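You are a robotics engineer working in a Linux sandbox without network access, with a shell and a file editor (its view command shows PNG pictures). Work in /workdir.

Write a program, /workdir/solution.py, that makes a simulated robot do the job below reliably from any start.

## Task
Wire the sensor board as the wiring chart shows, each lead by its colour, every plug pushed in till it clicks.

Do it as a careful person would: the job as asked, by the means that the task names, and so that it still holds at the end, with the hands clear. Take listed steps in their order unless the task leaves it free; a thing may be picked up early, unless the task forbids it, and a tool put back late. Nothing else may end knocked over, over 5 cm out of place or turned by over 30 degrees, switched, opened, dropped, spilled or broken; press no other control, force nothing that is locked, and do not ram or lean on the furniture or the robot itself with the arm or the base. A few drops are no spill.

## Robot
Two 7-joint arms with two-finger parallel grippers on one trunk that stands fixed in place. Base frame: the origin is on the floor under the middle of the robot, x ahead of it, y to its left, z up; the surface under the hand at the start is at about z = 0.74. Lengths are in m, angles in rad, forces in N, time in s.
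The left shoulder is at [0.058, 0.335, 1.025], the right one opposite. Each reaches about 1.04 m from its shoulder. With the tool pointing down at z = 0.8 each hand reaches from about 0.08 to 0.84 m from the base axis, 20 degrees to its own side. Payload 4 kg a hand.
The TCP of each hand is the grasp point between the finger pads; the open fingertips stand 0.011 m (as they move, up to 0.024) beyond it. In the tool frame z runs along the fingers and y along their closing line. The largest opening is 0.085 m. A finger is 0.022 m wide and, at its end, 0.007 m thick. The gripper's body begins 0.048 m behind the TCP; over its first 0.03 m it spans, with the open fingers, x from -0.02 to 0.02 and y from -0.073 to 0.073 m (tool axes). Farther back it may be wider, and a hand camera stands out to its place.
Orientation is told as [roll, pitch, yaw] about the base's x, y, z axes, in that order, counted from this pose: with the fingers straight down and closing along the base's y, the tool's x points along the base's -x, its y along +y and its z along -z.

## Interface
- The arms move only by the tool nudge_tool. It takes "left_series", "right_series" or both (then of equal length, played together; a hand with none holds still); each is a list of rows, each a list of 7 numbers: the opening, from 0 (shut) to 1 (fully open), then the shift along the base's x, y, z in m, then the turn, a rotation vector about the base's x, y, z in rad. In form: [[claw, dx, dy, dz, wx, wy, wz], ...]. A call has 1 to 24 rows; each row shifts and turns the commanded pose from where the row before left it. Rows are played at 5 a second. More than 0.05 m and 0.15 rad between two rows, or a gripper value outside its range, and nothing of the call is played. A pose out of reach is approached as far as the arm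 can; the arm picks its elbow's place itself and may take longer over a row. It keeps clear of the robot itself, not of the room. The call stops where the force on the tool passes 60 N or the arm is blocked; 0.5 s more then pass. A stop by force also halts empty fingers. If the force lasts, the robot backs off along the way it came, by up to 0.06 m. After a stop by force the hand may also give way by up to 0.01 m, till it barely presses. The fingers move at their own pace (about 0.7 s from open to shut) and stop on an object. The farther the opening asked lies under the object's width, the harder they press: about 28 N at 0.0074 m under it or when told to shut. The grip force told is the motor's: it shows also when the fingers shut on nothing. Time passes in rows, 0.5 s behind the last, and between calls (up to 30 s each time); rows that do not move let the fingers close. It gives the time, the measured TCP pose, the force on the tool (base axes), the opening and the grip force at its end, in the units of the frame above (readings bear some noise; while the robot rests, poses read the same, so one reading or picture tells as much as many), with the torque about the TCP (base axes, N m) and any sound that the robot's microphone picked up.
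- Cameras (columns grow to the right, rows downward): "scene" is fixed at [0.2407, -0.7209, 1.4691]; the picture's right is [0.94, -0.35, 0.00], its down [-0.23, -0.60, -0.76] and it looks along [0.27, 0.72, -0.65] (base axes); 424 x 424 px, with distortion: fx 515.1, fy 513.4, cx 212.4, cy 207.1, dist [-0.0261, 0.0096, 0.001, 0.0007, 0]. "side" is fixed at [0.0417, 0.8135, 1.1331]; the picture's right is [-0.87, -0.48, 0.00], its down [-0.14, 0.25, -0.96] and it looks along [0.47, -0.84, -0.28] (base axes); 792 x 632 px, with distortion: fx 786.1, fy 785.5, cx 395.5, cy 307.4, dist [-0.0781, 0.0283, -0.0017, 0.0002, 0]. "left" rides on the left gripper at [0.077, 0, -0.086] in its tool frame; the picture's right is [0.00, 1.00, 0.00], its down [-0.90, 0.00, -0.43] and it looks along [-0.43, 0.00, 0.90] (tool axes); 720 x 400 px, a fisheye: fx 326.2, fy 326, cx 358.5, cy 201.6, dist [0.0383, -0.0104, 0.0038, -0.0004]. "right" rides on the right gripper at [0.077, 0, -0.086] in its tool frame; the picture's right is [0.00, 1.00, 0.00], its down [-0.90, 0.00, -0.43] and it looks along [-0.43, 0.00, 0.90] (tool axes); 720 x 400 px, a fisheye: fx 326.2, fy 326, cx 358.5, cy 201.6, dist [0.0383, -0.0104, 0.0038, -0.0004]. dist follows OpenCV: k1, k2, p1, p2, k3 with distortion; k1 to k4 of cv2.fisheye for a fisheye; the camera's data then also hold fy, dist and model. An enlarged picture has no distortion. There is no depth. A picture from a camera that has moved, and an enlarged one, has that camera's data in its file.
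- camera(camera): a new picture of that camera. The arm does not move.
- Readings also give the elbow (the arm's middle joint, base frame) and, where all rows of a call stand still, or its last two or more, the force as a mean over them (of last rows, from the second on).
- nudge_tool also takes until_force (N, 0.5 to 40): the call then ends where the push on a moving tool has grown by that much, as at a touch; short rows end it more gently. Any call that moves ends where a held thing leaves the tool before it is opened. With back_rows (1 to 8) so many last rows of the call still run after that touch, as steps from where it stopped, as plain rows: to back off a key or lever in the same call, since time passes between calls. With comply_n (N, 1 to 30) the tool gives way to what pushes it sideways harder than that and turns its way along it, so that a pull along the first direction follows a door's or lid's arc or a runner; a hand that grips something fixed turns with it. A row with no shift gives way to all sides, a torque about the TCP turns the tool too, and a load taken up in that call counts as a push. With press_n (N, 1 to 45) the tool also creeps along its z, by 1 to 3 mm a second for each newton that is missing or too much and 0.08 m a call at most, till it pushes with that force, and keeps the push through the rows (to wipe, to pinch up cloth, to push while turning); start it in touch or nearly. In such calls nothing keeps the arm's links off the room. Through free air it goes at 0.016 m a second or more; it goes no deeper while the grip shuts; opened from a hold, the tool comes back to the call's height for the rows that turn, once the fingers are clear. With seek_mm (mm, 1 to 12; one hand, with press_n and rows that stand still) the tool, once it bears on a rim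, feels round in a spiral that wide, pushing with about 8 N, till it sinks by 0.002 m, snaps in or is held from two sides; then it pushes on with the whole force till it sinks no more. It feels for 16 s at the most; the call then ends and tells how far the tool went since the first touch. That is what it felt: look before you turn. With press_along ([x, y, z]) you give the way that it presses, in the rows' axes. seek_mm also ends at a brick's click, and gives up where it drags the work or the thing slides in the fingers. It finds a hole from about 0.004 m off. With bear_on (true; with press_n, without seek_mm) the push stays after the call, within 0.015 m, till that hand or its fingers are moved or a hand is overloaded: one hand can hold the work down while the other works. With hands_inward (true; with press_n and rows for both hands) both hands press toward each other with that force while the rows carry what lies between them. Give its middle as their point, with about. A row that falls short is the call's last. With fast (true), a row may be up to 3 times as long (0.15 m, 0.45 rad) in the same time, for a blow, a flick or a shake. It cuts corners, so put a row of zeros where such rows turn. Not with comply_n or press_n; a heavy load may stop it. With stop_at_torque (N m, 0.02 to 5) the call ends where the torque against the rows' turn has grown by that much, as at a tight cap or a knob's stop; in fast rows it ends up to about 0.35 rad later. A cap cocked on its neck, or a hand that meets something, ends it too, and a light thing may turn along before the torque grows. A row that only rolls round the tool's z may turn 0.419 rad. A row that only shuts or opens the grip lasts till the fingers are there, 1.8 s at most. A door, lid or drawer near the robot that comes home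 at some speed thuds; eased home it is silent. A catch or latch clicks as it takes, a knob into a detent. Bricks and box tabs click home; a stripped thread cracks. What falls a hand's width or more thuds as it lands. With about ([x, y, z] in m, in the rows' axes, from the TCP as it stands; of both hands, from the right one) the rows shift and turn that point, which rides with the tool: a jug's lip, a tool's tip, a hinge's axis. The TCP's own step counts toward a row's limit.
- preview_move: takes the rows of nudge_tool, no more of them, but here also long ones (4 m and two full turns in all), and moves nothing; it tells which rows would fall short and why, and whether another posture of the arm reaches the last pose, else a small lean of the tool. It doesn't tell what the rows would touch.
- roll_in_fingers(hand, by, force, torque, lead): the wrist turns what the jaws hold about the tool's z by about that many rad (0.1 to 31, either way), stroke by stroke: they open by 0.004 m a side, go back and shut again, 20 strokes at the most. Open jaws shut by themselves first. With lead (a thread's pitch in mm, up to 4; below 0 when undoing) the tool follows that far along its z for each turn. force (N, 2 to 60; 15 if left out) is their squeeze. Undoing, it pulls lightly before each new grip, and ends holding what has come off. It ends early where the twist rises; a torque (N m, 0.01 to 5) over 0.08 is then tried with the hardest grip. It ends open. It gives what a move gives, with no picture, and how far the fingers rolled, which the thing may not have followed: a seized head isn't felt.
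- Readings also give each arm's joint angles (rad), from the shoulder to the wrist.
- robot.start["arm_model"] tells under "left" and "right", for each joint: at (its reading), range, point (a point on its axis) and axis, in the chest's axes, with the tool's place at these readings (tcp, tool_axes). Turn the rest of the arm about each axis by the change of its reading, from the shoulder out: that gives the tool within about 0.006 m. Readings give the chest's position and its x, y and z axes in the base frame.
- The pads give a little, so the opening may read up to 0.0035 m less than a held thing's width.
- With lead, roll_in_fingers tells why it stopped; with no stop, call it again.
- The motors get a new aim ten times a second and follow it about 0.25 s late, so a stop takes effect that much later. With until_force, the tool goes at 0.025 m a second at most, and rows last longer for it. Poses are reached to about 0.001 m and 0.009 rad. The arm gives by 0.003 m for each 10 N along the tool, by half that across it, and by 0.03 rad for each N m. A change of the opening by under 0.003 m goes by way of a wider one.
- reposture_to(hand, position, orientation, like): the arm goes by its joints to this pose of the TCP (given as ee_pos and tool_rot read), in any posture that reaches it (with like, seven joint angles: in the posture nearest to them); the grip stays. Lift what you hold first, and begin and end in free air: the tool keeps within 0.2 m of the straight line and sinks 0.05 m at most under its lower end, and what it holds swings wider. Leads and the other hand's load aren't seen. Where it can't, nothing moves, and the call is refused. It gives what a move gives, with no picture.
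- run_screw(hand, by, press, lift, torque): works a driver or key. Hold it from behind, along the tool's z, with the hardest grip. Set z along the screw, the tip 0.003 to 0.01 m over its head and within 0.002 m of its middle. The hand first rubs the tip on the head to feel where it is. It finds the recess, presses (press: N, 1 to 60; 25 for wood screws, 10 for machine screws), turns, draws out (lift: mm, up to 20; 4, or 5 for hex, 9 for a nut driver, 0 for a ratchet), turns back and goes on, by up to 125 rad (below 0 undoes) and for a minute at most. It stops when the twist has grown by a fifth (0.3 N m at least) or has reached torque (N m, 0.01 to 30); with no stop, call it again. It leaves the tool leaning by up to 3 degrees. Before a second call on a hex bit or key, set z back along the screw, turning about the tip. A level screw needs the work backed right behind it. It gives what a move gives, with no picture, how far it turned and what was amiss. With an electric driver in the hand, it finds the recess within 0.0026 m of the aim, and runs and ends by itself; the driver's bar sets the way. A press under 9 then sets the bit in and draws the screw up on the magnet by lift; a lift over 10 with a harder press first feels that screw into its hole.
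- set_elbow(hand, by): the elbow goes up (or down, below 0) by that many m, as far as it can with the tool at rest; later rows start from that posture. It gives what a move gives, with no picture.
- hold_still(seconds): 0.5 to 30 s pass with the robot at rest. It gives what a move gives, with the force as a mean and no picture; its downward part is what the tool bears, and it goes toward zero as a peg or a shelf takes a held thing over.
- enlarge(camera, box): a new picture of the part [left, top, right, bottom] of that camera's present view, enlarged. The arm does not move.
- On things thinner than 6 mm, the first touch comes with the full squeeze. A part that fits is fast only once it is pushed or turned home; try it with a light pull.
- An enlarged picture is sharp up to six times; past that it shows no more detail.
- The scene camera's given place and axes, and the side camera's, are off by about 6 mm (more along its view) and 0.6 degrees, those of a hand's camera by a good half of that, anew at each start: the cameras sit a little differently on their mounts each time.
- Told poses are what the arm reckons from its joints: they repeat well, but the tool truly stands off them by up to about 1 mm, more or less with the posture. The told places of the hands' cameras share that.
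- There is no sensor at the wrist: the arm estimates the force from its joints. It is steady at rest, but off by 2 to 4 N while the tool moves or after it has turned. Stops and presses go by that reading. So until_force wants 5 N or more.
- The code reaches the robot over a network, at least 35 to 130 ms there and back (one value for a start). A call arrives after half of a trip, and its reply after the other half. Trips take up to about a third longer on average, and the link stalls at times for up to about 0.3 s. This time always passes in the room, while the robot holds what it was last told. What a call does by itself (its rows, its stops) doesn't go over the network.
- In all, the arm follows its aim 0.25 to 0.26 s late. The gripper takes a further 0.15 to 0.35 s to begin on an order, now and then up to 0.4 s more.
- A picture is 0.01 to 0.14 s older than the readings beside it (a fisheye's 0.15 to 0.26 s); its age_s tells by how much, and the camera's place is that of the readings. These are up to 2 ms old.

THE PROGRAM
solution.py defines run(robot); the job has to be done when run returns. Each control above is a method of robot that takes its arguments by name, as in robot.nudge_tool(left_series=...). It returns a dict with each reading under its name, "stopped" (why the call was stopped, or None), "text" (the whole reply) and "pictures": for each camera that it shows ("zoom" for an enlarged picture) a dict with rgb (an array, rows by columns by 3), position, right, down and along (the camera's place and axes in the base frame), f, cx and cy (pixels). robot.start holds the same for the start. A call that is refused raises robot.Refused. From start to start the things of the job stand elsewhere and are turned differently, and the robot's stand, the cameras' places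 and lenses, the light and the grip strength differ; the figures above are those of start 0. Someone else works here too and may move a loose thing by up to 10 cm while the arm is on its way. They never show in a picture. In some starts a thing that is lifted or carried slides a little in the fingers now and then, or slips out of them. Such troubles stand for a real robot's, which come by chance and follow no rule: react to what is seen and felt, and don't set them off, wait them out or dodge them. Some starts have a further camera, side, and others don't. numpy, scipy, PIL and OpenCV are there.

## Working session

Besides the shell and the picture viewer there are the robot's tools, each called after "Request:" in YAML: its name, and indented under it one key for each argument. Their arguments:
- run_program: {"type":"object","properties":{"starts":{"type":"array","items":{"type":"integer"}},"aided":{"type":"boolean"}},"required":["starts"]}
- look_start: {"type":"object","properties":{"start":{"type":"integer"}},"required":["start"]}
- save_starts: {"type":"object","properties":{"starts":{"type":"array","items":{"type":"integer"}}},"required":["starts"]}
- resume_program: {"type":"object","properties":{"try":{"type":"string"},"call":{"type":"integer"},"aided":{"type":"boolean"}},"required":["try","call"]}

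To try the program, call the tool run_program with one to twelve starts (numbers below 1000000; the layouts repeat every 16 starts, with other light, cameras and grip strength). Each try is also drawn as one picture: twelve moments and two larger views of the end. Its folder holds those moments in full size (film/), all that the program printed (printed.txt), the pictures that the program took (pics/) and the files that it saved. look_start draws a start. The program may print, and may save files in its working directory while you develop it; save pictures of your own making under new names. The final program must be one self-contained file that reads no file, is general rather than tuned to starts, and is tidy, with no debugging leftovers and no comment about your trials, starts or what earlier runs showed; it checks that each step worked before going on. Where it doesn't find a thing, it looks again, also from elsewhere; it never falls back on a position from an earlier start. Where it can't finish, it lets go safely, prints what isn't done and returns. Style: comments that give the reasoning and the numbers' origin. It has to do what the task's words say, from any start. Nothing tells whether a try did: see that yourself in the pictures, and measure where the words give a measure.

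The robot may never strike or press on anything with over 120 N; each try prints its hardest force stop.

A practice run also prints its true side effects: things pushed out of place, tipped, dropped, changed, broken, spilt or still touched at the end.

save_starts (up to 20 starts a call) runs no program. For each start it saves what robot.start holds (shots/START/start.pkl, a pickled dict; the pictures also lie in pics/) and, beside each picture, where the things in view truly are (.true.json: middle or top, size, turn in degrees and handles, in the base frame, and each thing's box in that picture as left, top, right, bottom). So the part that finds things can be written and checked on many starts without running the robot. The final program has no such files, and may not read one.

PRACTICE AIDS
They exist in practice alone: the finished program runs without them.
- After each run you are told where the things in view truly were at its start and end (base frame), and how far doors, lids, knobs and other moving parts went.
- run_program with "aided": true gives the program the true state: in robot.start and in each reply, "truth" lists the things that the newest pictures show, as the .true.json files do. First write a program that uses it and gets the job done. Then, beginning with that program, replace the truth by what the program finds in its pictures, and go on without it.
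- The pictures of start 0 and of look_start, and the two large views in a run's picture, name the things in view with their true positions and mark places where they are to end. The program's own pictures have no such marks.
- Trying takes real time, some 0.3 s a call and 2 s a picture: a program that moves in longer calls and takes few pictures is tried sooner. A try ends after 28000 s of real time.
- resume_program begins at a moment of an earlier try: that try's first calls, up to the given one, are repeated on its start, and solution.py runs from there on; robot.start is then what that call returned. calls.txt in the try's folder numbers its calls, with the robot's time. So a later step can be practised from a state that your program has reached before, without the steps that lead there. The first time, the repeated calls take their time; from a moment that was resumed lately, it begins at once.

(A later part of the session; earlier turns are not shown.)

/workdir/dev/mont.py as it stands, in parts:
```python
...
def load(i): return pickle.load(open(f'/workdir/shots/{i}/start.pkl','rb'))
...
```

View /workdir/tmp/side0.png

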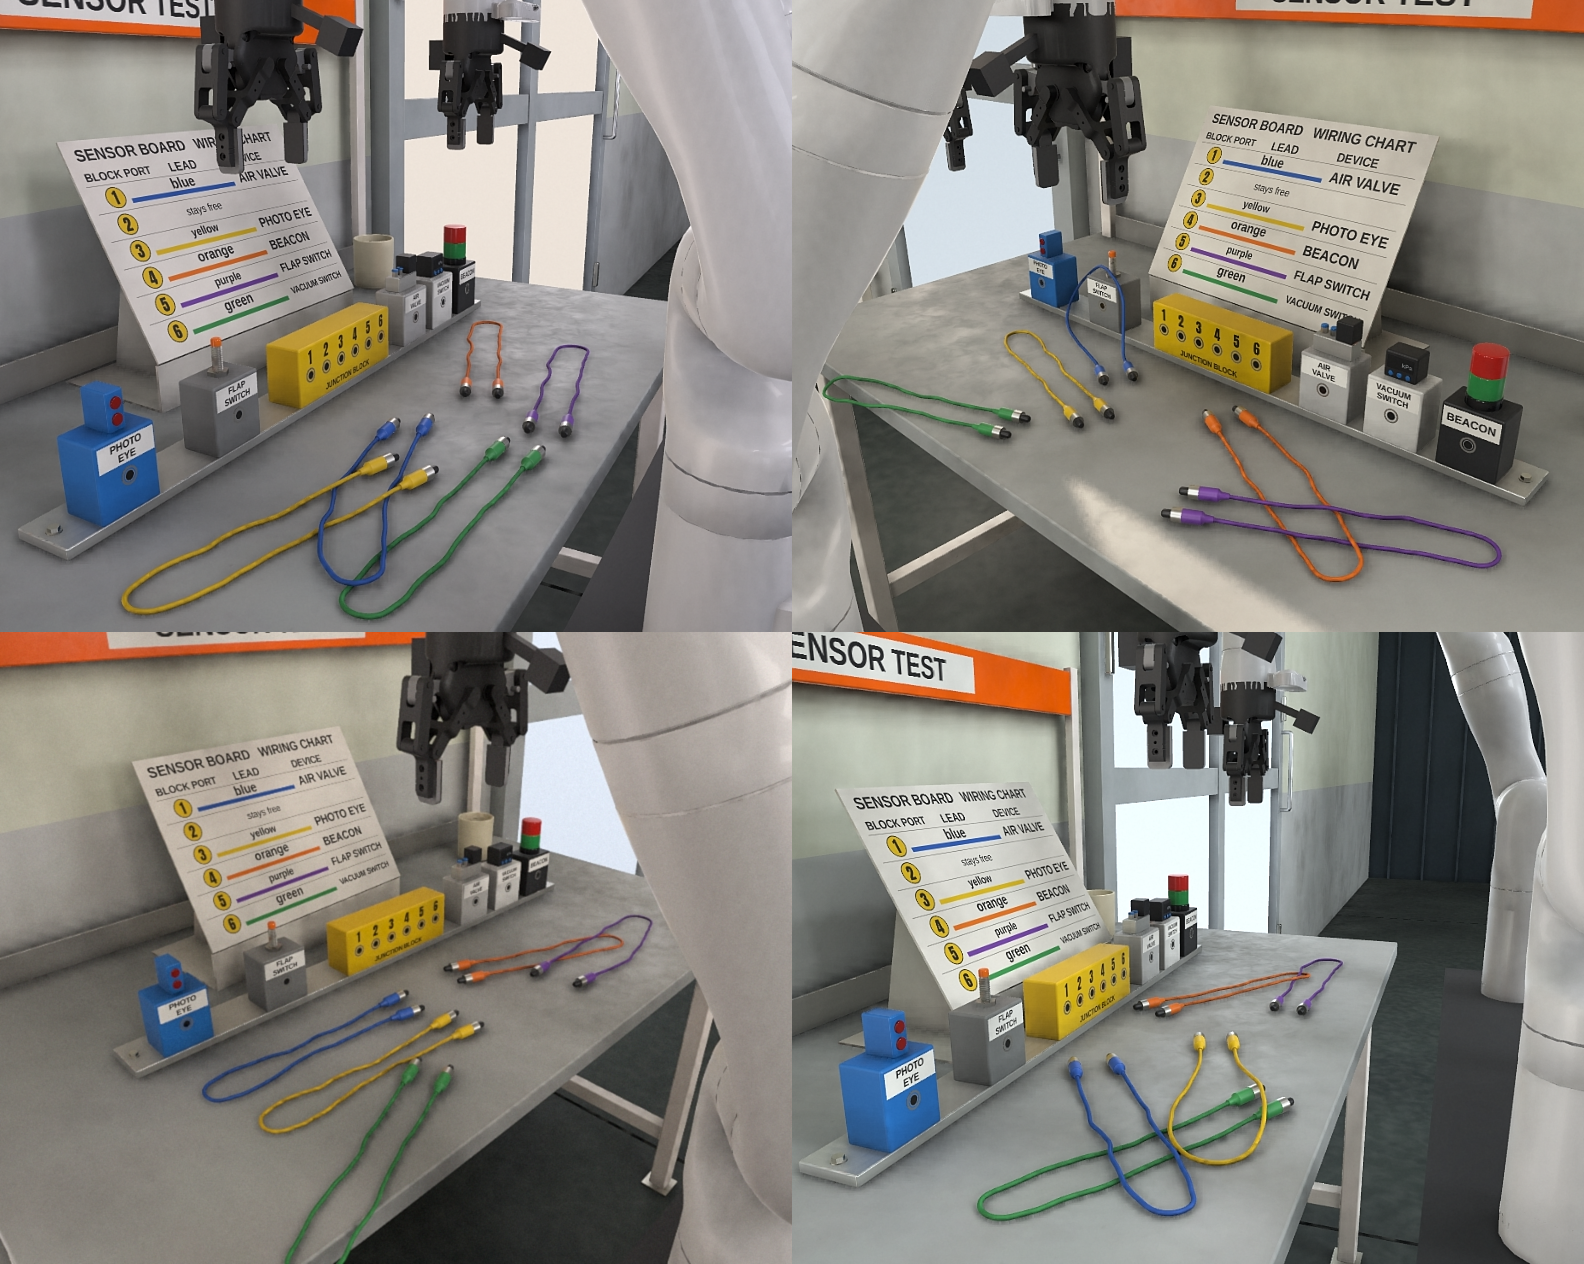

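View /workdir/tmp/side1.png

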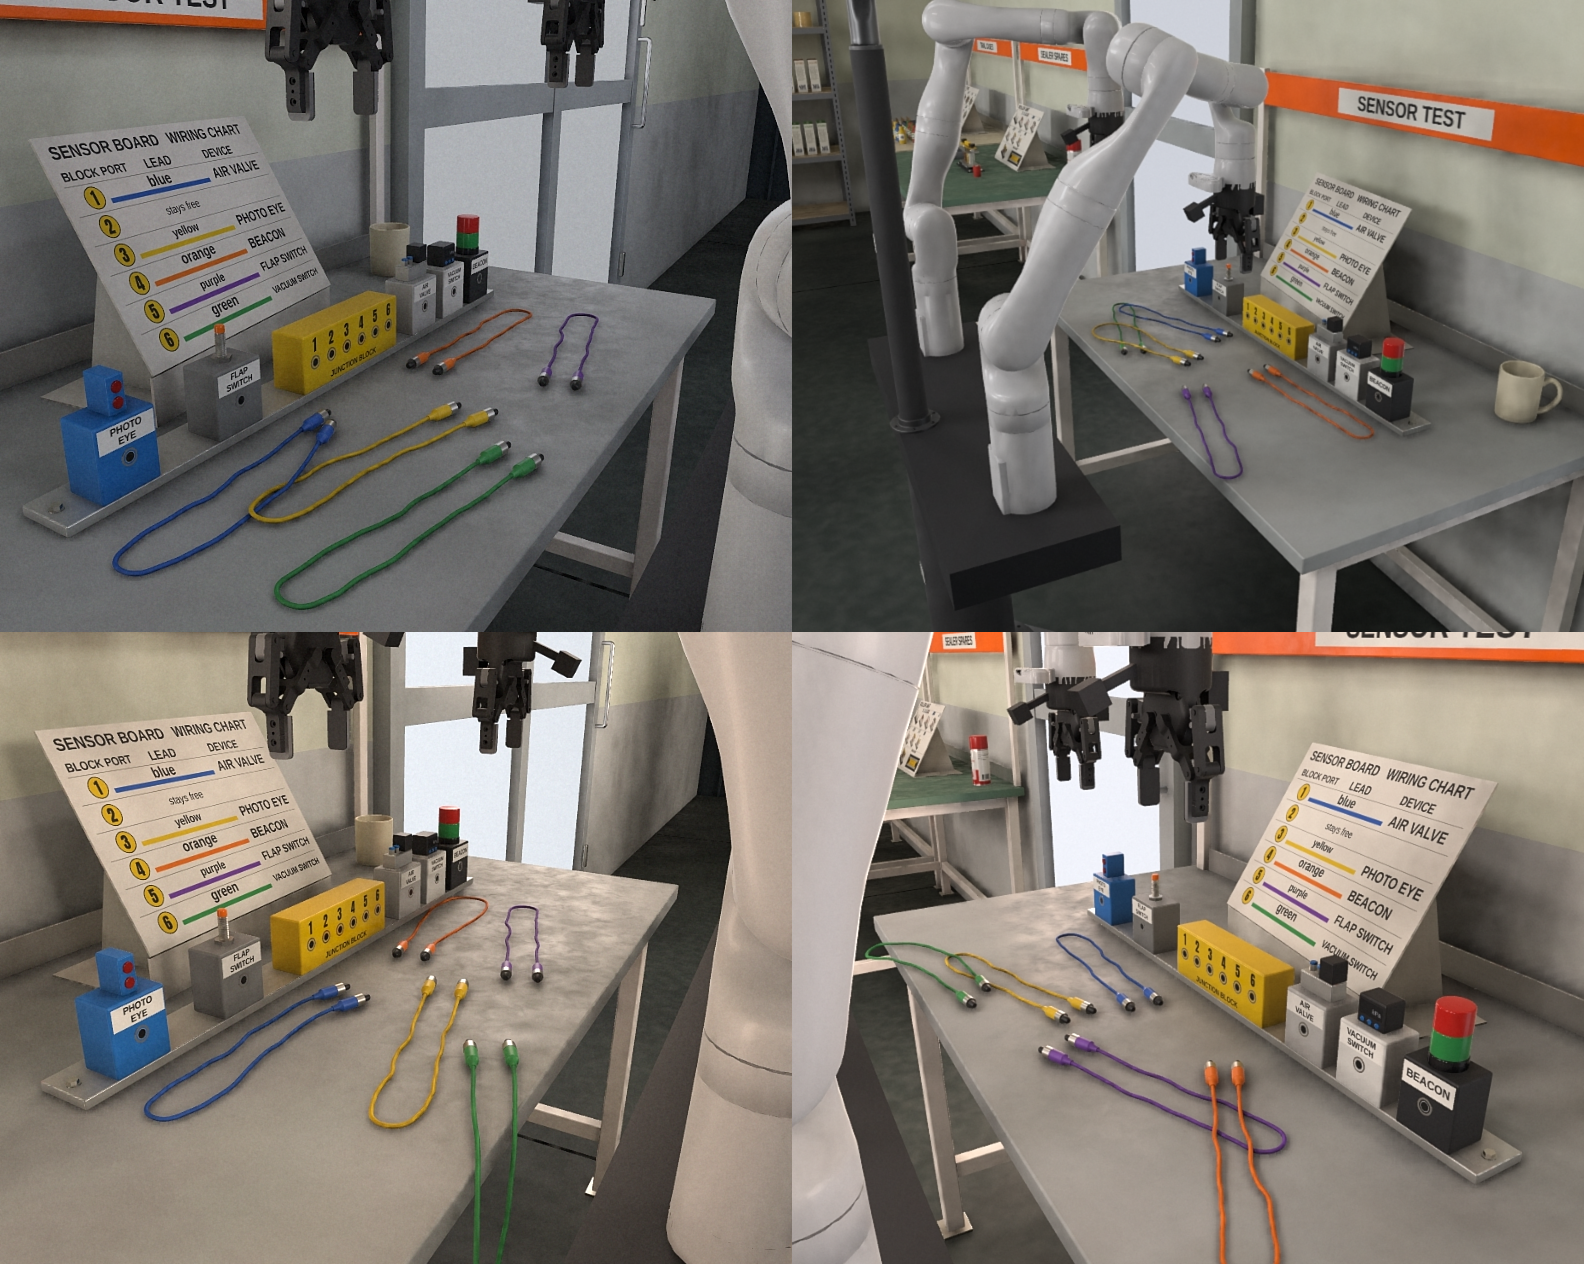

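View /workdir/tmp/side2.png

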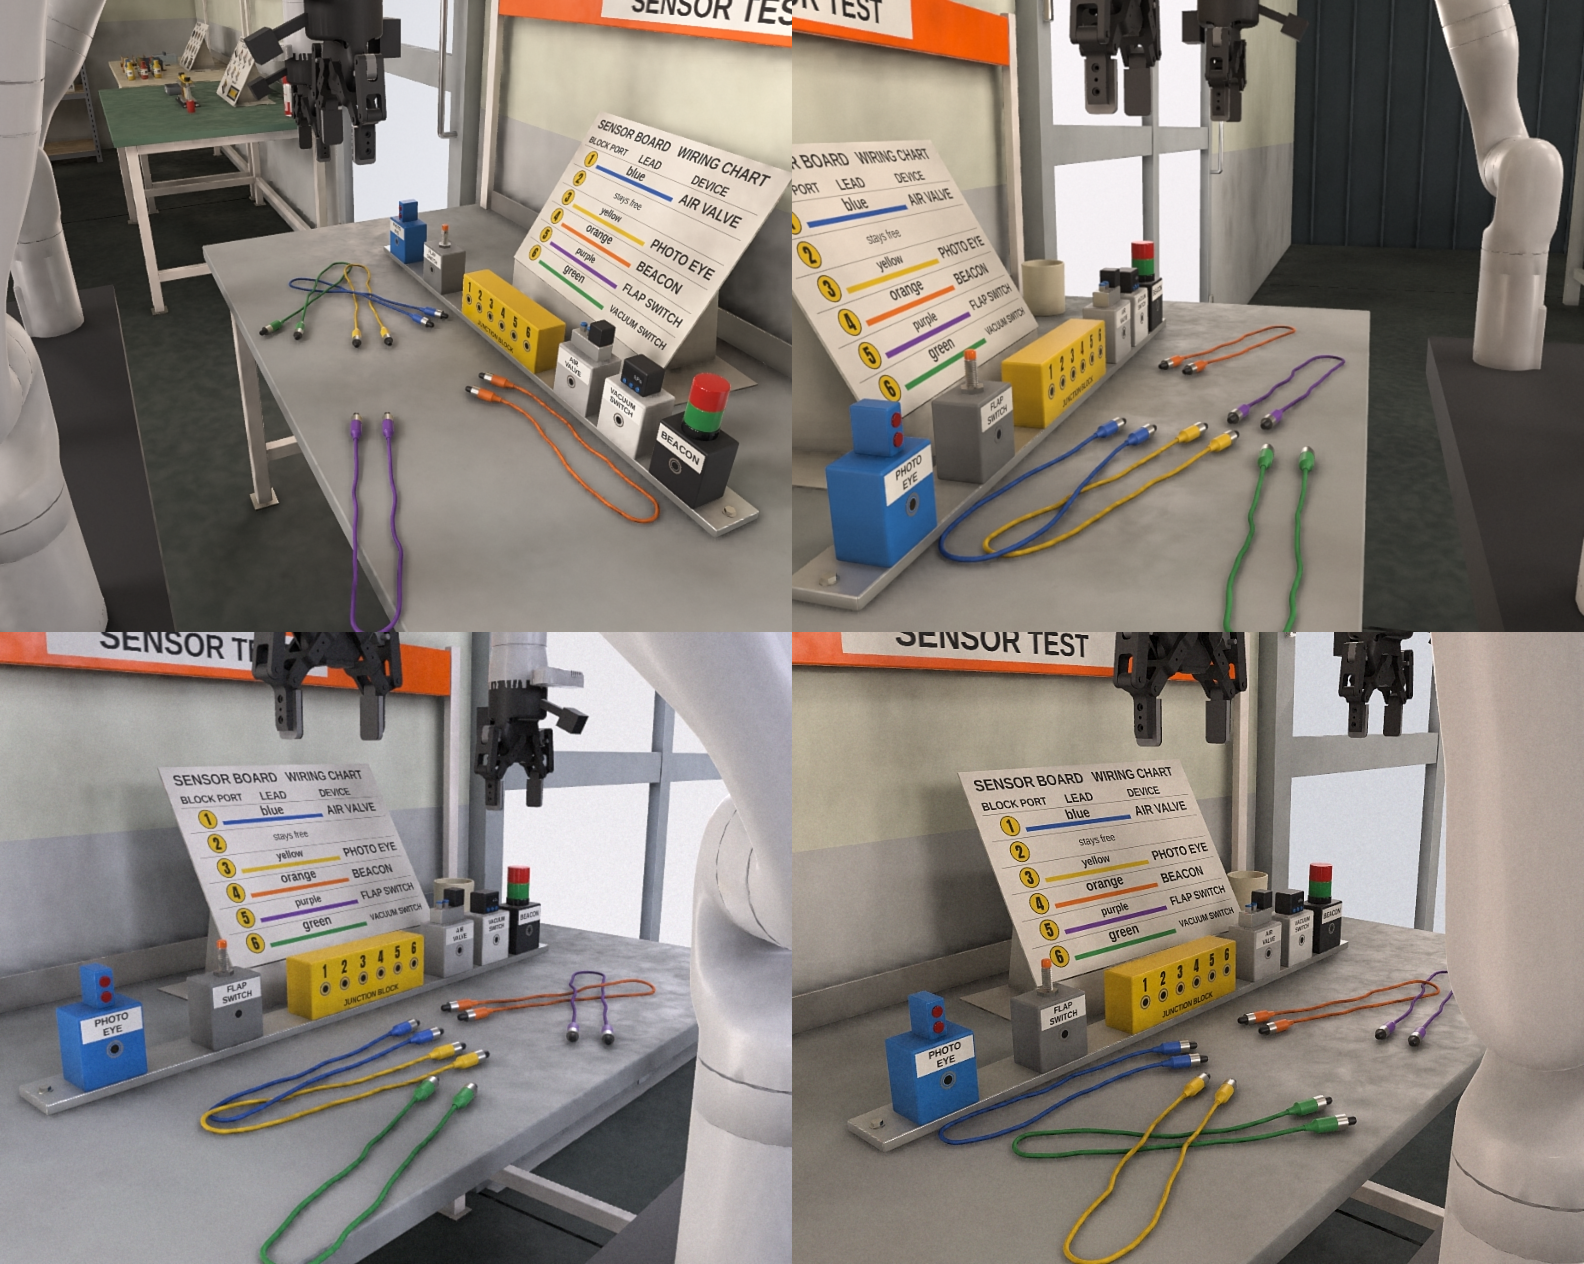

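View /workdir/tmp/side3.png

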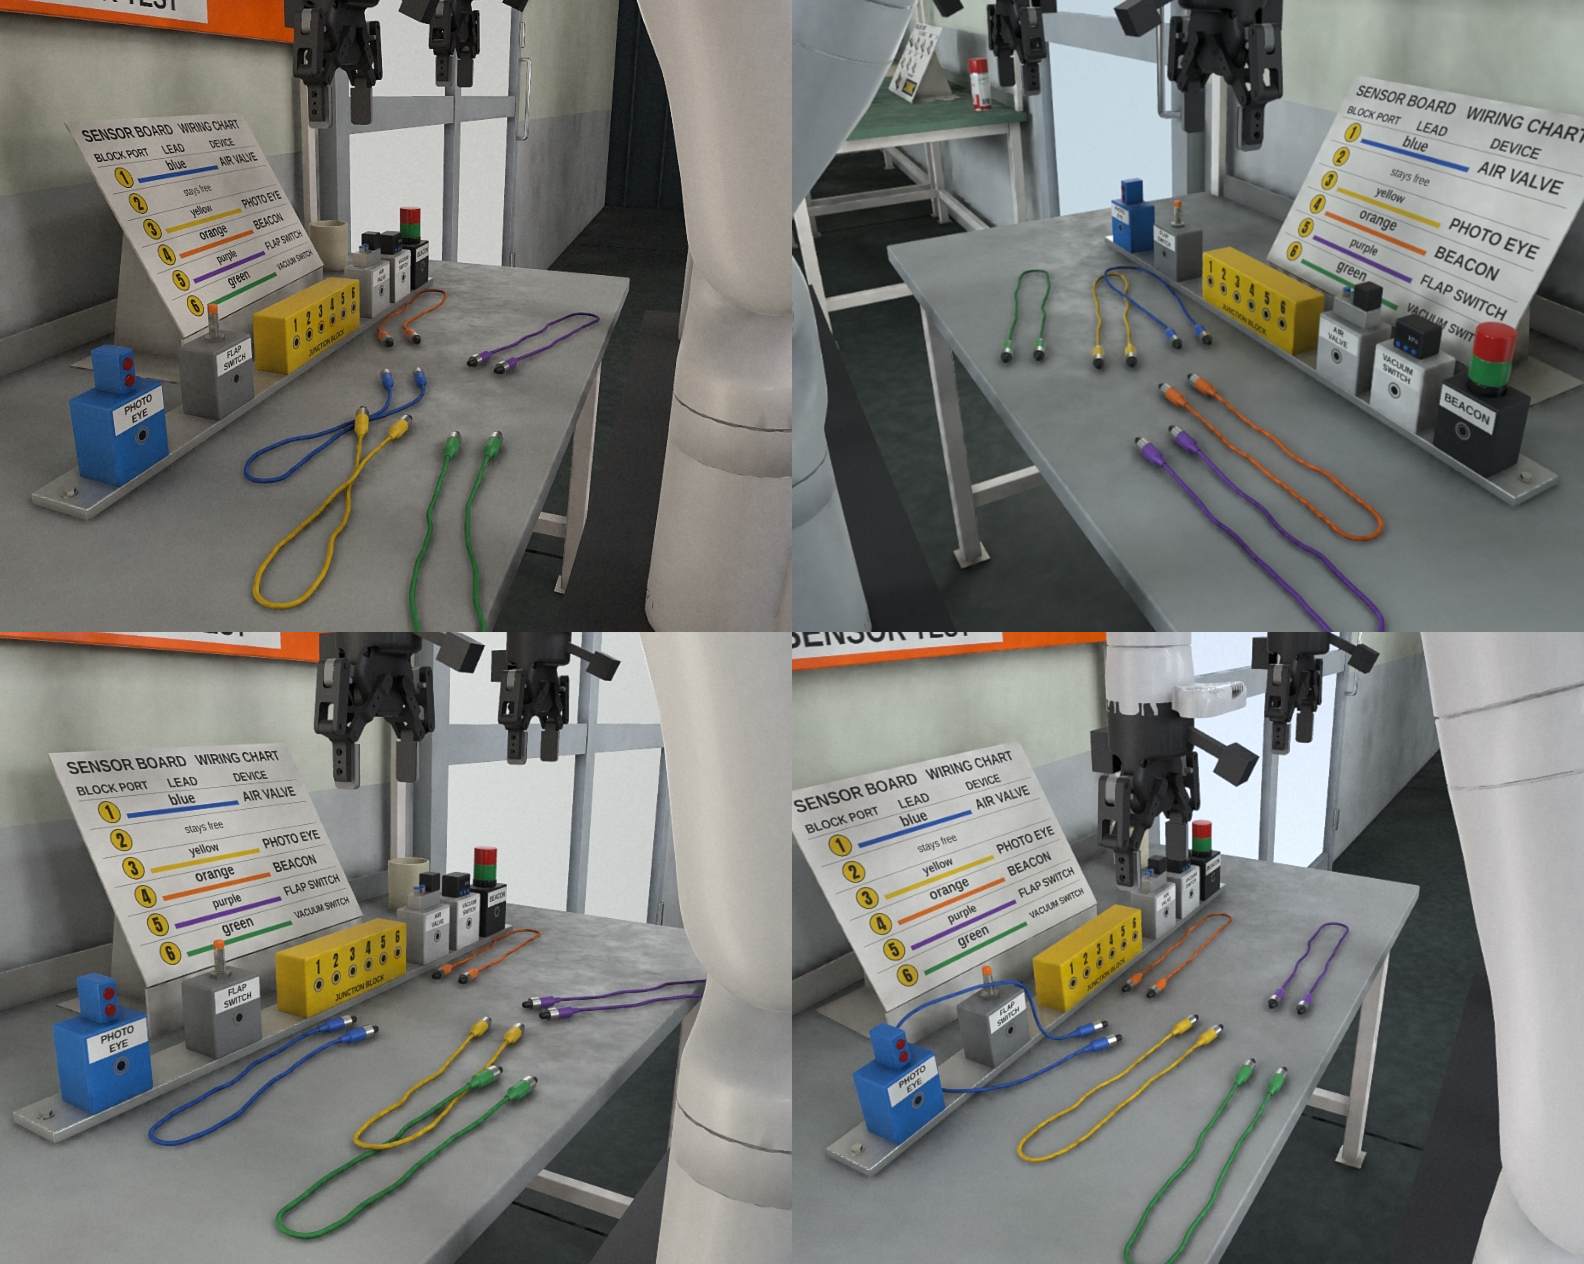

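```bash
cd /workdir; cat > dev/truth.py <<'E'
import json, glob
for i in range(16):
    seen={}
    for f in glob.glob(f'/workdir/shots/{i}/pics/*.true.json'):
        for t in json.load(open(f))['things']:
            seen[(t['name'],tuple(t['centre']))]=t
    print('--',i)
    out=[]
    for (n,c),t in sorted(seen.items()):
        if 'lead' in n: continue
        out.append(f"{n.split()[0][:3]} {c[0]:.3f},{c[1]:.3f},{c[2]:.3f} y{t['yaw']:.0f} t{t['tilt']}")
    print(' | '.join(out))
E
python3 dev/truth.py
```

```text
-- 0
blu 0.414,0.064,0.747 y12 t90 | blu 0.447,0.095,0.747 y4 t90 | gre 0.275,0.084,0.747 y177 t90 | gre 0.317,0.082,0.747 y177 t90 | ora 0.382,-0.083,0.747 y-159 t90 | ora 0.421,-0.067,0.747 y-159 t90 | pur 0.269,-0.014,0.747 y-169 t90 | pur 0.310,-0.005,0.747 y-169 t90 | wir 0.805,-0.035,0.903 y-92 t0 | yel 0.363,0.180,0.748 y-178 t90 | yel 0.412,0.175,0.748 y-160 t89
-- 1
blu 0.607,0.008,0.747 y-30 t90 | blu 0.643,-0.013,0.747 y-31 t90 | gre 0.416,-0.006,0.747 y-160 t90 | gre 0.455,0.008,0.747 y-160 t90 | ora 0.615,-0.192,0.747 y-29 t90 | ora 0.653,-0.216,0.747 y-17 t90 | pur 0.456,-0.300,0.748 y-144 t89 | pur 0.496,-0.286,0.748 y2 t89 | yel 0.507,-0.053,0.747 y163 t90 | yel 0.547,-0.065,0.747 y162 t90
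-- 2
blu 0.582,0.109,0.747 y-12 t90 | blu 0.623,0.096,0.747 y2 t90 | gre 0.445,0.183,0.747 y-157 t90 | gre 0.484,0.200,0.747 y-157 t90 | ora 0.583,-0.035,0.747 y161 t90 | ora 0.622,-0.048,0.747 y144 t90 | pur 0.457,-0.153,0.747 y-7 t90 | pur 0.526,-0.133,0.748 y-172 t89 | yel 0.494,0.082,0.747 y-6 t90 | yel 0.534,0.085,0.747 y-180 t90
-- 3
blu 0.517,0.140,0.747 y-138 t90 | blu 0.556,0.167,0.747 y-146 t90 | gre 0.316,0.192,0.747 y151 t90 | gre 0.351,0.171,0.747 y153 t90 | ora 0.532,-0.071,0.747 y159 t90 | ora 0.571,-0.087,0.747 y150 t90 | pur 0.353,-0.147,0.747 y0 t90 | pur 0.394,-0.151,0.747 y-179 t90 | wir 0.795,-0.019,0.903 y-90 t0 | yel 0.409,0.023,0.747 y-159 t90 | yel 0.449,0.038,0.747 y-159 t90
-- 4
blu 0.535,0.215,0.748 y15 t89 | blu 0.564,0.197,0.747 y3 t90 | gre 0.314,0.169,0.747 y168 t90 | gre 0.355,0.160,0.747 y168 t90 | ora 0.518,-0.033,0.747 y179 t90 | ora 0.560,-0.033,0.747 y178 t90 | pur 0.346,-0.080,0.747 y-167 t90 | pur 0.387,-0.071,0.747 y-168 t90 | yel 0.405,0.089,0.747 y162 t90 | yel 0.449,0.096,0.747 y165 t90
-- 5
blu 0.621,0.098,0.747 y-160 t90 | blu 0.660,0.112,0.747 y-157 t90 | gre 0.417,0.128,0.747 y162 t90 | gre 0.458,0.115,0.747 y162 t90 | ora 0.608,-0.121,0.747 y-174 t90 | ora 0.650,-0.117,0.747 y-175 t90 | pur 0.443,-0.128,0.747 y163 t90 | pur 0.483,-0.140,0.747 y162 t90 | yel 0.500,0.013,0.747 y-158 t90 | yel 0.539,0.029,0.747 y-158 t90
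-- 6
blu 0.518,0.133,0.747 y-21 t90 | blu 0.557,0.119,0.747 y-20 t90 | gre 0.302,0.154,0.747 y-152 t90 | gre 0.339,0.175,0.747 y-151 t90 | ora 0.513,-0.065,0.747 y-168 t90 | ora 0.554,-0.055,0.747 y-168 t90 | pur 0.351,-0.073,0.747 y-160 t90 | pur 0.391,-0.058,0.747 y-161 t90 | wir 0.835,0.045,0.903 y-87 t0 | yel 0.417,0.029,0.747 y-164 t90 | yel 0.458,0.041,0.747 y-164 t90
-- 7
blu 0.501,0.114,0.747 y-3 t90 | blu 0.543,0.111,0.747 y-2 t90 | gre 0.310,0.235,0.747 y-170 t90 | gre 0.347,0.276,0.748 y-179 t90 | ora 0.501,-0.110,0.748 y157 t90 | ora 0.527,-0.126,0.748 y-43 t89 | pur 0.361,0.021,0.747 y-160 t90 | pur 0.401,0.034,0.747 y-158 t90 | wir 0.830,0.040,0.903 y-98 t0 | yel 0.403,0.125,0.747 y-164 t90 | yel 0.444,0.134,0.747 y-164 t90
-- 8
blu 0.641,0.073,0.747 y-161 t90 | blu 0.673,0.089,0.747 y-146 t90 | gre 0.401,0.154,0.748 y128 t91 | gre 0.439,0.125,0.747 y154 t90 | ora 0.622,-0.163,0.747 y-148 t90 | ora 0.657,-0.141,0.747 y-149 t90 | pur 0.430,-0.157,0.747 y-22 t90 | pur 0.469,-0.173,0.747 y-22 t90 | yel 0.518,0.062,0.747 y-21 t90 | yel 0.564,0.048,0.747 y-12 t90
-- 9
blu 0.506,0.086,0.747 y-18 t90 | blu 0.545,0.073,0.747 y-18 t90 | gre 0.321,0.114,0.747 y-178 t90 | gre 0.363,0.116,0.747 y-178 t90 | ora 0.502,-0.182,0.747 y157 t90 | ora 0.541,-0.198,0.747 y156 t90 | pur 0.370,0.003,0.747 y166 t90 | pur 0.411,-0.007,0.747 y165 t90 | yel 0.414,0.083,0.747 y156 t90 | yel 0.452,0.066,0.747 y156 t90
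-- 10
blu 0.529,0.091,0.747 y-6 t90 | blu 0.567,0.088,0.747 y2 t90 | gre 0.386,0.198,0.747 y-163 t90 | gre 0.427,0.210,0.747 y-163 t90 | ora 0.535,-0.016,0.747 y-15 t90 | ora 0.573,-0.030,0.747 y-21 t90 | pur 0.366,-0.060,0.747 y-149 t90 | pur 0.403,-0.040,0.747 y-151 t90 | wir 0.871,-0.013,0.903 y-88 t0 | yel 0.442,0.116,0.747 y172 t90 | yel 0.478,0.113,0.747 y171 t90
-- 11
blu 0.519,0.068,0.747 y-34 t90 | blu 0.554,0.045,0.747 y-33 t90 | gre 0.312,0.095,0.747 y-30 t90 | gre 0.348,0.074,0.747 y159 t90 | ora 0.496,-0.089,0.747 y-16 t90 | ora 0.535,-0.101,0.747 y-22 t90 | pur 0.339,-0.172,0.747 y-171 t90 | pur 0.380,-0.167,0.747 y-175 t90 | yel 0.434,0.102,0.748 y-135 t89 | yel 0.469,0.109,0.747 y10 t90
-- 12
blu 0.408,-0.011,0.747 y29 t90 | blu 0.445,0.009,0.747 y-161 t90 | gre 0.273,0.136,0.747 y3 t90 | gre 0.312,0.152,0.747 y9 t90 | ora 0.476,-0.163,0.747 y-141 t90 | ora 0.509,-0.137,0.747 y-143 t90 | pur 0.317,-0.097,0.747 y163 t90 | pur 0.357,-0.109,0.747 y163 t90 | wir 0.783,-0.092,0.903 y-87 t0 | yel 0.378,0.133,0.747 y180 t90 | yel 0.420,0.140,0.750 y-55 t99
-- 13
blu 0.563,-0.024,0.747 y-14 t90 | blu 0.604,-0.035,0.747 y-14 t90 | gre 0.356,0.056,0.747 y156 t90 | gre 0.395,0.039,0.747 y156 t90 | ora 0.486,-0.154,0.747 y-177 t90 | ora 0.528,-0.152,0.747 y-178 t90 | pur 0.407,-0.243,0.747 y-178 t90 | pur 0.449,-0.242,0.747 y-179 t90 | wir 0.848,-0.179,0.903 y-91 t0 | yel 0.452,-0.021,0.747 y155 t90 | yel 0.491,-0.039,0.747 y155 t90
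-- 14
blu 0.538,0.050,0.747 y-15 t90 | blu 0.579,0.039,0.747 y-14 t90 | gre 0.319,0.072,0.747 y176 t90 | gre 0.361,0.069,0.748 y-166 t89 | ora 0.541,-0.214,0.747 y-175 t90 | ora 0.583,-0.211,0.747 y-176 t90 | pur 0.374,-0.150,0.747 y-34 t90 | pur 0.409,-0.173,0.747 y-34 t90 | yel 0.390,-0.055,0.747 y8 t90 | yel 0.432,-0.051,0.748 y8 t90
-- 15
blu 0.578,0.040,0.747 y-30 t90 | blu 0.613,0.020,0.747 y-30 t90 | gre 0.345,0.014,0.747 y-179 t90 | gre 0.387,0.015,0.747 y-179 t90 | ora 0.585,-0.120,0.747 y-178 t90 | ora 0.627,-0.119,0.747 y-179 t90 | pur 0.373,-0.175,0.747 y-177 t90 | pur 0.415,-0.172,0.747 y-177 t90 | yel 0.460,-0.040,0.747 y169 t90 | yel 0.502,-0.048,0.747 y169 t90
```

```bash
cd /workdir; cat > solution.py <<'E'
import numpy as np, time, pickle
from scipy.spatial.transform import Rotation as Rot
R0=np.diag([-1.,1,-1])
def rpy(r): return Rot.from_euler('xyz',r).as_matrix()@R0
class B:
    def __init__(s,robot): s.r=robot; s.last=robot.start; s.claw={'left':1.,'right':1.}
    def pose(s,h): return np.array(s.last[h+'_ee_pos']), rpy(s.last[h+'_tool_rot'])
    def move(s,h,p,R,claw=None,step=0.045,**kw):
        p0,Ra=s.pose(h)
        if claw is not None: s.claw[h]=claw
        d=np.array(p)-p0; w=Rot.from_matrix(R@Ra.T).as_rotvec()
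        n=int(max(1,np.ceil(np.linalg.norm(d)/step),np.ceil(np.linalg.norm(w)/0.14)))
        row=[s.claw[h]]+list(d/n)+list(w/n)
        t=time.time()
        s.last=s.r.nudge_tool(**{h+'_series':[row]*n},**kw)
        print('move',h,p,'->',s.last[h+'_ee_pos'],s.last[h+'_tool_rot'],s.last['stopped'],list(s.last['pictures']),'t',s.last['time'],'real',time.time()-t)
        return s.last
def run(robot):
    b=B(robot)
    r=b.move('right',[0.40,-0.35,1.05],rpy([0,0,0]))
    print(r['text'])
    print(r.keys())
    b.move('left',[0.50,0.0,0.90],rpy([0,-0.6,0]))
    t=time.time()
    r=robot.camera(camera='left'); print(r['text'], time.time()-t)
    r=robot.enlarge(camera='left',box=[260,120,460,260]); print(r['text'], time.time()-t)
    print({k:(v if k!='rgb' else v.shape) for k,v in r['pictures']['zoom'].items()})
    b.move('left',[0.55,0.0,0.85],rpy([0,-0.6,0]))
    r=robot.camera(camera='left')
    r=robot.enlarge(camera='left',box=[300,180,420,300])
    b.move('left',[0.42,0.18,0.85],rpy([0,0,0]))
    r=robot.camera(camera='left')
    r=robot.enlarge(camera='left',box=[300,100,420,220])
    r=robot.enlarge(camera='side',box=[340,400,470,510])
    r=robot.enlarge(camera='side',box=[280,300,410,410])
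    r=robot.preview_move(left_series=[[1,0,-0.6,0,0,0,0]]); print(r['text'], r.keys())
E
```

```text
(no output)
```

Request:
run_program:
  starts: [0]
  aided: true

```text
start 0: the program ran to its end; ended at 8 s after 13 calls; force stops 0; side effects: none; picture: runs/002_start0/film.png
truly, at the start (base frame, m): yellow lead middle [0.434, 0.34, 0.743]; yellow plug middle [0.363, 0.18, 0.748], turned -178.0 degrees; yellow plug middle [0.412, 0.175, 0.748], turned -160.0 degrees; purple lead middle [0.323, -0.176, 0.743]; purple plug middle [0.269, -0.014, 0.747], turned -169.0 degrees; purple plug middle [0.31, -0.005, 0.747], turned -169.0 degrees; blue lead middle [0.386, 0.241, 0.745]; blue plug middle [0.414, 0.064, 0.747], turned 12.0 degrees; blue plug middle [0.447, 0.095, 0.747], turned 4.0 degrees; green lead middle [0.305, 0.252, 0.743]; green plug middle [0.275, 0.084, 0.747], turned 177.0 degrees; green plug middle [0.317, 0.082, 0.747], turned 177.0 degrees; orange lead middle [0.464, -0.233, 0.743]; orange plug middle [0.382, -0.083, 0.747], turned -159.0 degrees; orange plug middle [0.421, -0.067, 0.747], turned -159.0 degrees; wiring chart middle [0.805, -0.035, 0.903], turned -92.0 degrees
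truly, at the end (base frame, m): yellow lead middle [0.434, 0.34, 0.743]; yellow plug middle [0.363, 0.18, 0.748], turned -178.0 degrees; yellow plug middle [0.412, 0.175, 0.748], turned -160.0 degrees; purple lead middle [0.323, -0.176, 0.743]; purple plug middle [0.269, -0.014, 0.747], turned -169.0 degrees; purple plug middle [0.31, -0.005, 0.747], turned -169.0 degrees; blue lead middle [0.386, 0.241, 0.745]; blue plug middle [0.414, 0.064, 0.747], turned 12.0 degrees; blue plug middle [0.447, 0.095, 0.747], turned 4.0 degrees; green lead middle [0.305, 0.252, 0.743]; green plug middle [0.275, 0.084, 0.747], turned 177.0 degrees; green plug middle [0.317, 0.082, 0.747], turned 177.0 degrees; orange lead middle [0.464, -0.233, 0.743]; orange plug middle [0.382, -0.083, 0.747], turned -159.0 degrees; orange plug middle [0.421, -0.067, 0.747], turned -159.0 degrees; wiring chart middle [0.805, -0.035, 0.903], turned -92.0 degrees
move right [0.4, -0.35, 1.05] -> [0.4, -0.3502, 1.0494] [0.0, -0.002, 0.0] None [] t 2.2 real 1.9445126056671143
time: 2.2
left_ee_pos: [0.4803, 0.2541, 1.0717]
left_tool_rot: [0.002, -0.001, 0.0]
left_ft_force: [1.3, 0.8, 3.0]
left_ft_torque: [-0.11, 0.14, 0.05]
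left_opening: 0.0853
left_finger_force: 0.2
left_joint angles: [-0.433, 0.414, -0.927, 1.424, 0.332, 1.464, 2.653]
left_elbow: [0.2059, 0.406, 1.4119]
right_ee_pos: [0.4, -0.3502, 1.0494]
right_tool_rot: [0.0, -0.002, 0.0]
right_ft_force: [0.7, -0.9, 0.1]
right_ft_torque: [0.04, -0.12, -0.04]
right_opening: 0.0853
right_finger_force: 0.0
right_joint angles: [-0.81, 0.162, -0.862, 1.733, 0.127, 1.304, 3.063]
right_elbow: [0.0979, -0.3809, 1.441]
right joints allow a turn about the tool's z of: [6.109, 0.0]
chest position: [-0.0001, 0.0001, 1.0249]
chest axes: [[1.0, 0.0, 0.0], [0.0, 1.0, 0.0], [0.0, 0.0, 1.0]]
dict_keys(['stopped', 'text', 'time', 'left_ee_pos', 'left_tool_rot', 'left_ft_force', 'left_ft_torque', 'left_opening', 'left_finger_force', 'left_joint angles', 'left_elbow', 'right_ee_pos', 'right_tool_rot', 'right_ft_force', 'right_ft_torque', 'right_opening', 'right_finger_force', 'right_joint angles', 'right_elbow', "right joints allow a turn about the tool's z of", 'chest position', 'chest axes', 'truth', 'pictures'])
move left [0.5, 0.0, 0.9] -> [0.4992, 0.0004, 0.8998] [0.002, -0.595, 0.003] None [] t 4.4 real 1.4195375442504883
taken 1.4763879776000977
3.43 times; it has an f, cx and cy of its own 2.6541264057159424
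{'position': array([3.881e-01, 7.000e-04, 9.285e-01]), 'right': array([-3.e-04,  1.e+00,  2.e-04]), 'down': array([5.028e-01, 1.000e-04, 8.644e-01]), 'along': array([ 8.644e-01,  4.000e-04, -5.028e-01]), 'f': 1119.9, 'cx': 354.1, 'cy': 402.6, 'age_s': 0.188, 'rgb': (720, 720, 3)}
move left [0.55, 0.0, 0.85] -> [0.5508, -0.0002, 0.8502] [-0.003, -0.606, 0.002] None [] t 5.7 real 0.953371524810791
move left [0.42, 0.18, 0.85] -> [0.4197, 0.1786, 0.8507] [-0.007, -0.005, -0.007] None [] t 7.7 real 1.5836091041564941
left hand would fall short: row 1 (row 1: the arm would meet the other arm; short by 0.188 m and 0.0 rad; no clear posture reaches the last pose from here) dict_keys(['stopped', 'text', 'left hand would fall short', 'truth', 'pictures'])
```

```bash
cd /workdir; ls -R runs/002_start0; cat runs/002_start0/calls.txt; cat > dev/m.py <<'E'
import sys, cv2, numpy as np
# usage: m.py out cols width files...
out,cols,w=sys.argv[1],int(sys.argv[2]),int(sys.argv[3])
ims=[]
for f in sys.argv[4:]:
    im=cv2.imread(f)
    im=cv2.resize(im,(w,int(round(im.shape[0]*w/im.shape[1]))),interpolation=cv2.INTER_AREA if im.shape[1]>w else cv2.INTER_CUBIC)
    cv2.putText(im,f.split('/')[-1][:-4],(4,16),0,0.5,(0,255,255),1,cv2.LINE_AA)
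    ims.append(im)
rows=[]
for i in range(0,len(ims),cols):
    r=ims[i:i+cols]; h=max(x.shape[0] for x in r)
    r=[np.pad(x,((0,h-x.shape[0]),(0,0),(0,0))) for x in r]
    r=np.hstack(r); rows.append(np.pad(r,((0,0),(0,cols*w-r.shape[1]),(0,0))))
cv2.imwrite(out,np.vstack(rows))
E
python3 dev/m.py tmp/a.png 3 600 $(ls runs/002_start0/pics/*.png | grep -v 000_)
```

```text
runs/002_start0:
calls.txt
film
film.png
pics
printed.txt
solution.py

runs/002_start0/film:
00_0s.png
01_0s.png
02_0s.png
03_6s.png
04_6s.png
05_6s.png
06_6s.png
07_6s.png
08_6s.png
09_8s.png
10_8s.png
11_8s.png

runs/002_start0/pics:
000_left.json
000_left.png
000_right.json
000_right.png
000_scene.json
000_scene.png
000_side.json
000_side.png
003_left.json
003_left.png
004_zoom.json
004_zoom.png
007_left.json
007_left.png
008_zoom.json
008_zoom.png
010_left.json
010_left.png
011_zoom.json
011_zoom.png
012_zoom.json
012_zoom.png
013_zoom.json
013_zoom.png
1 2.2 s nudge_tool
2 4.4 s nudge_tool
3 4.5 s camera
4 4.7 s enlarge
5 5.7 s nudge_tool
6 5.9 s camera
7 6.0 s enlarge
8 7.7 s nudge_tool
9 7.9 s camera
10 8.0 s enlarge
11 8.2 s enlarge
12 8.3 s enlarge
13 8.4 s preview_move
```

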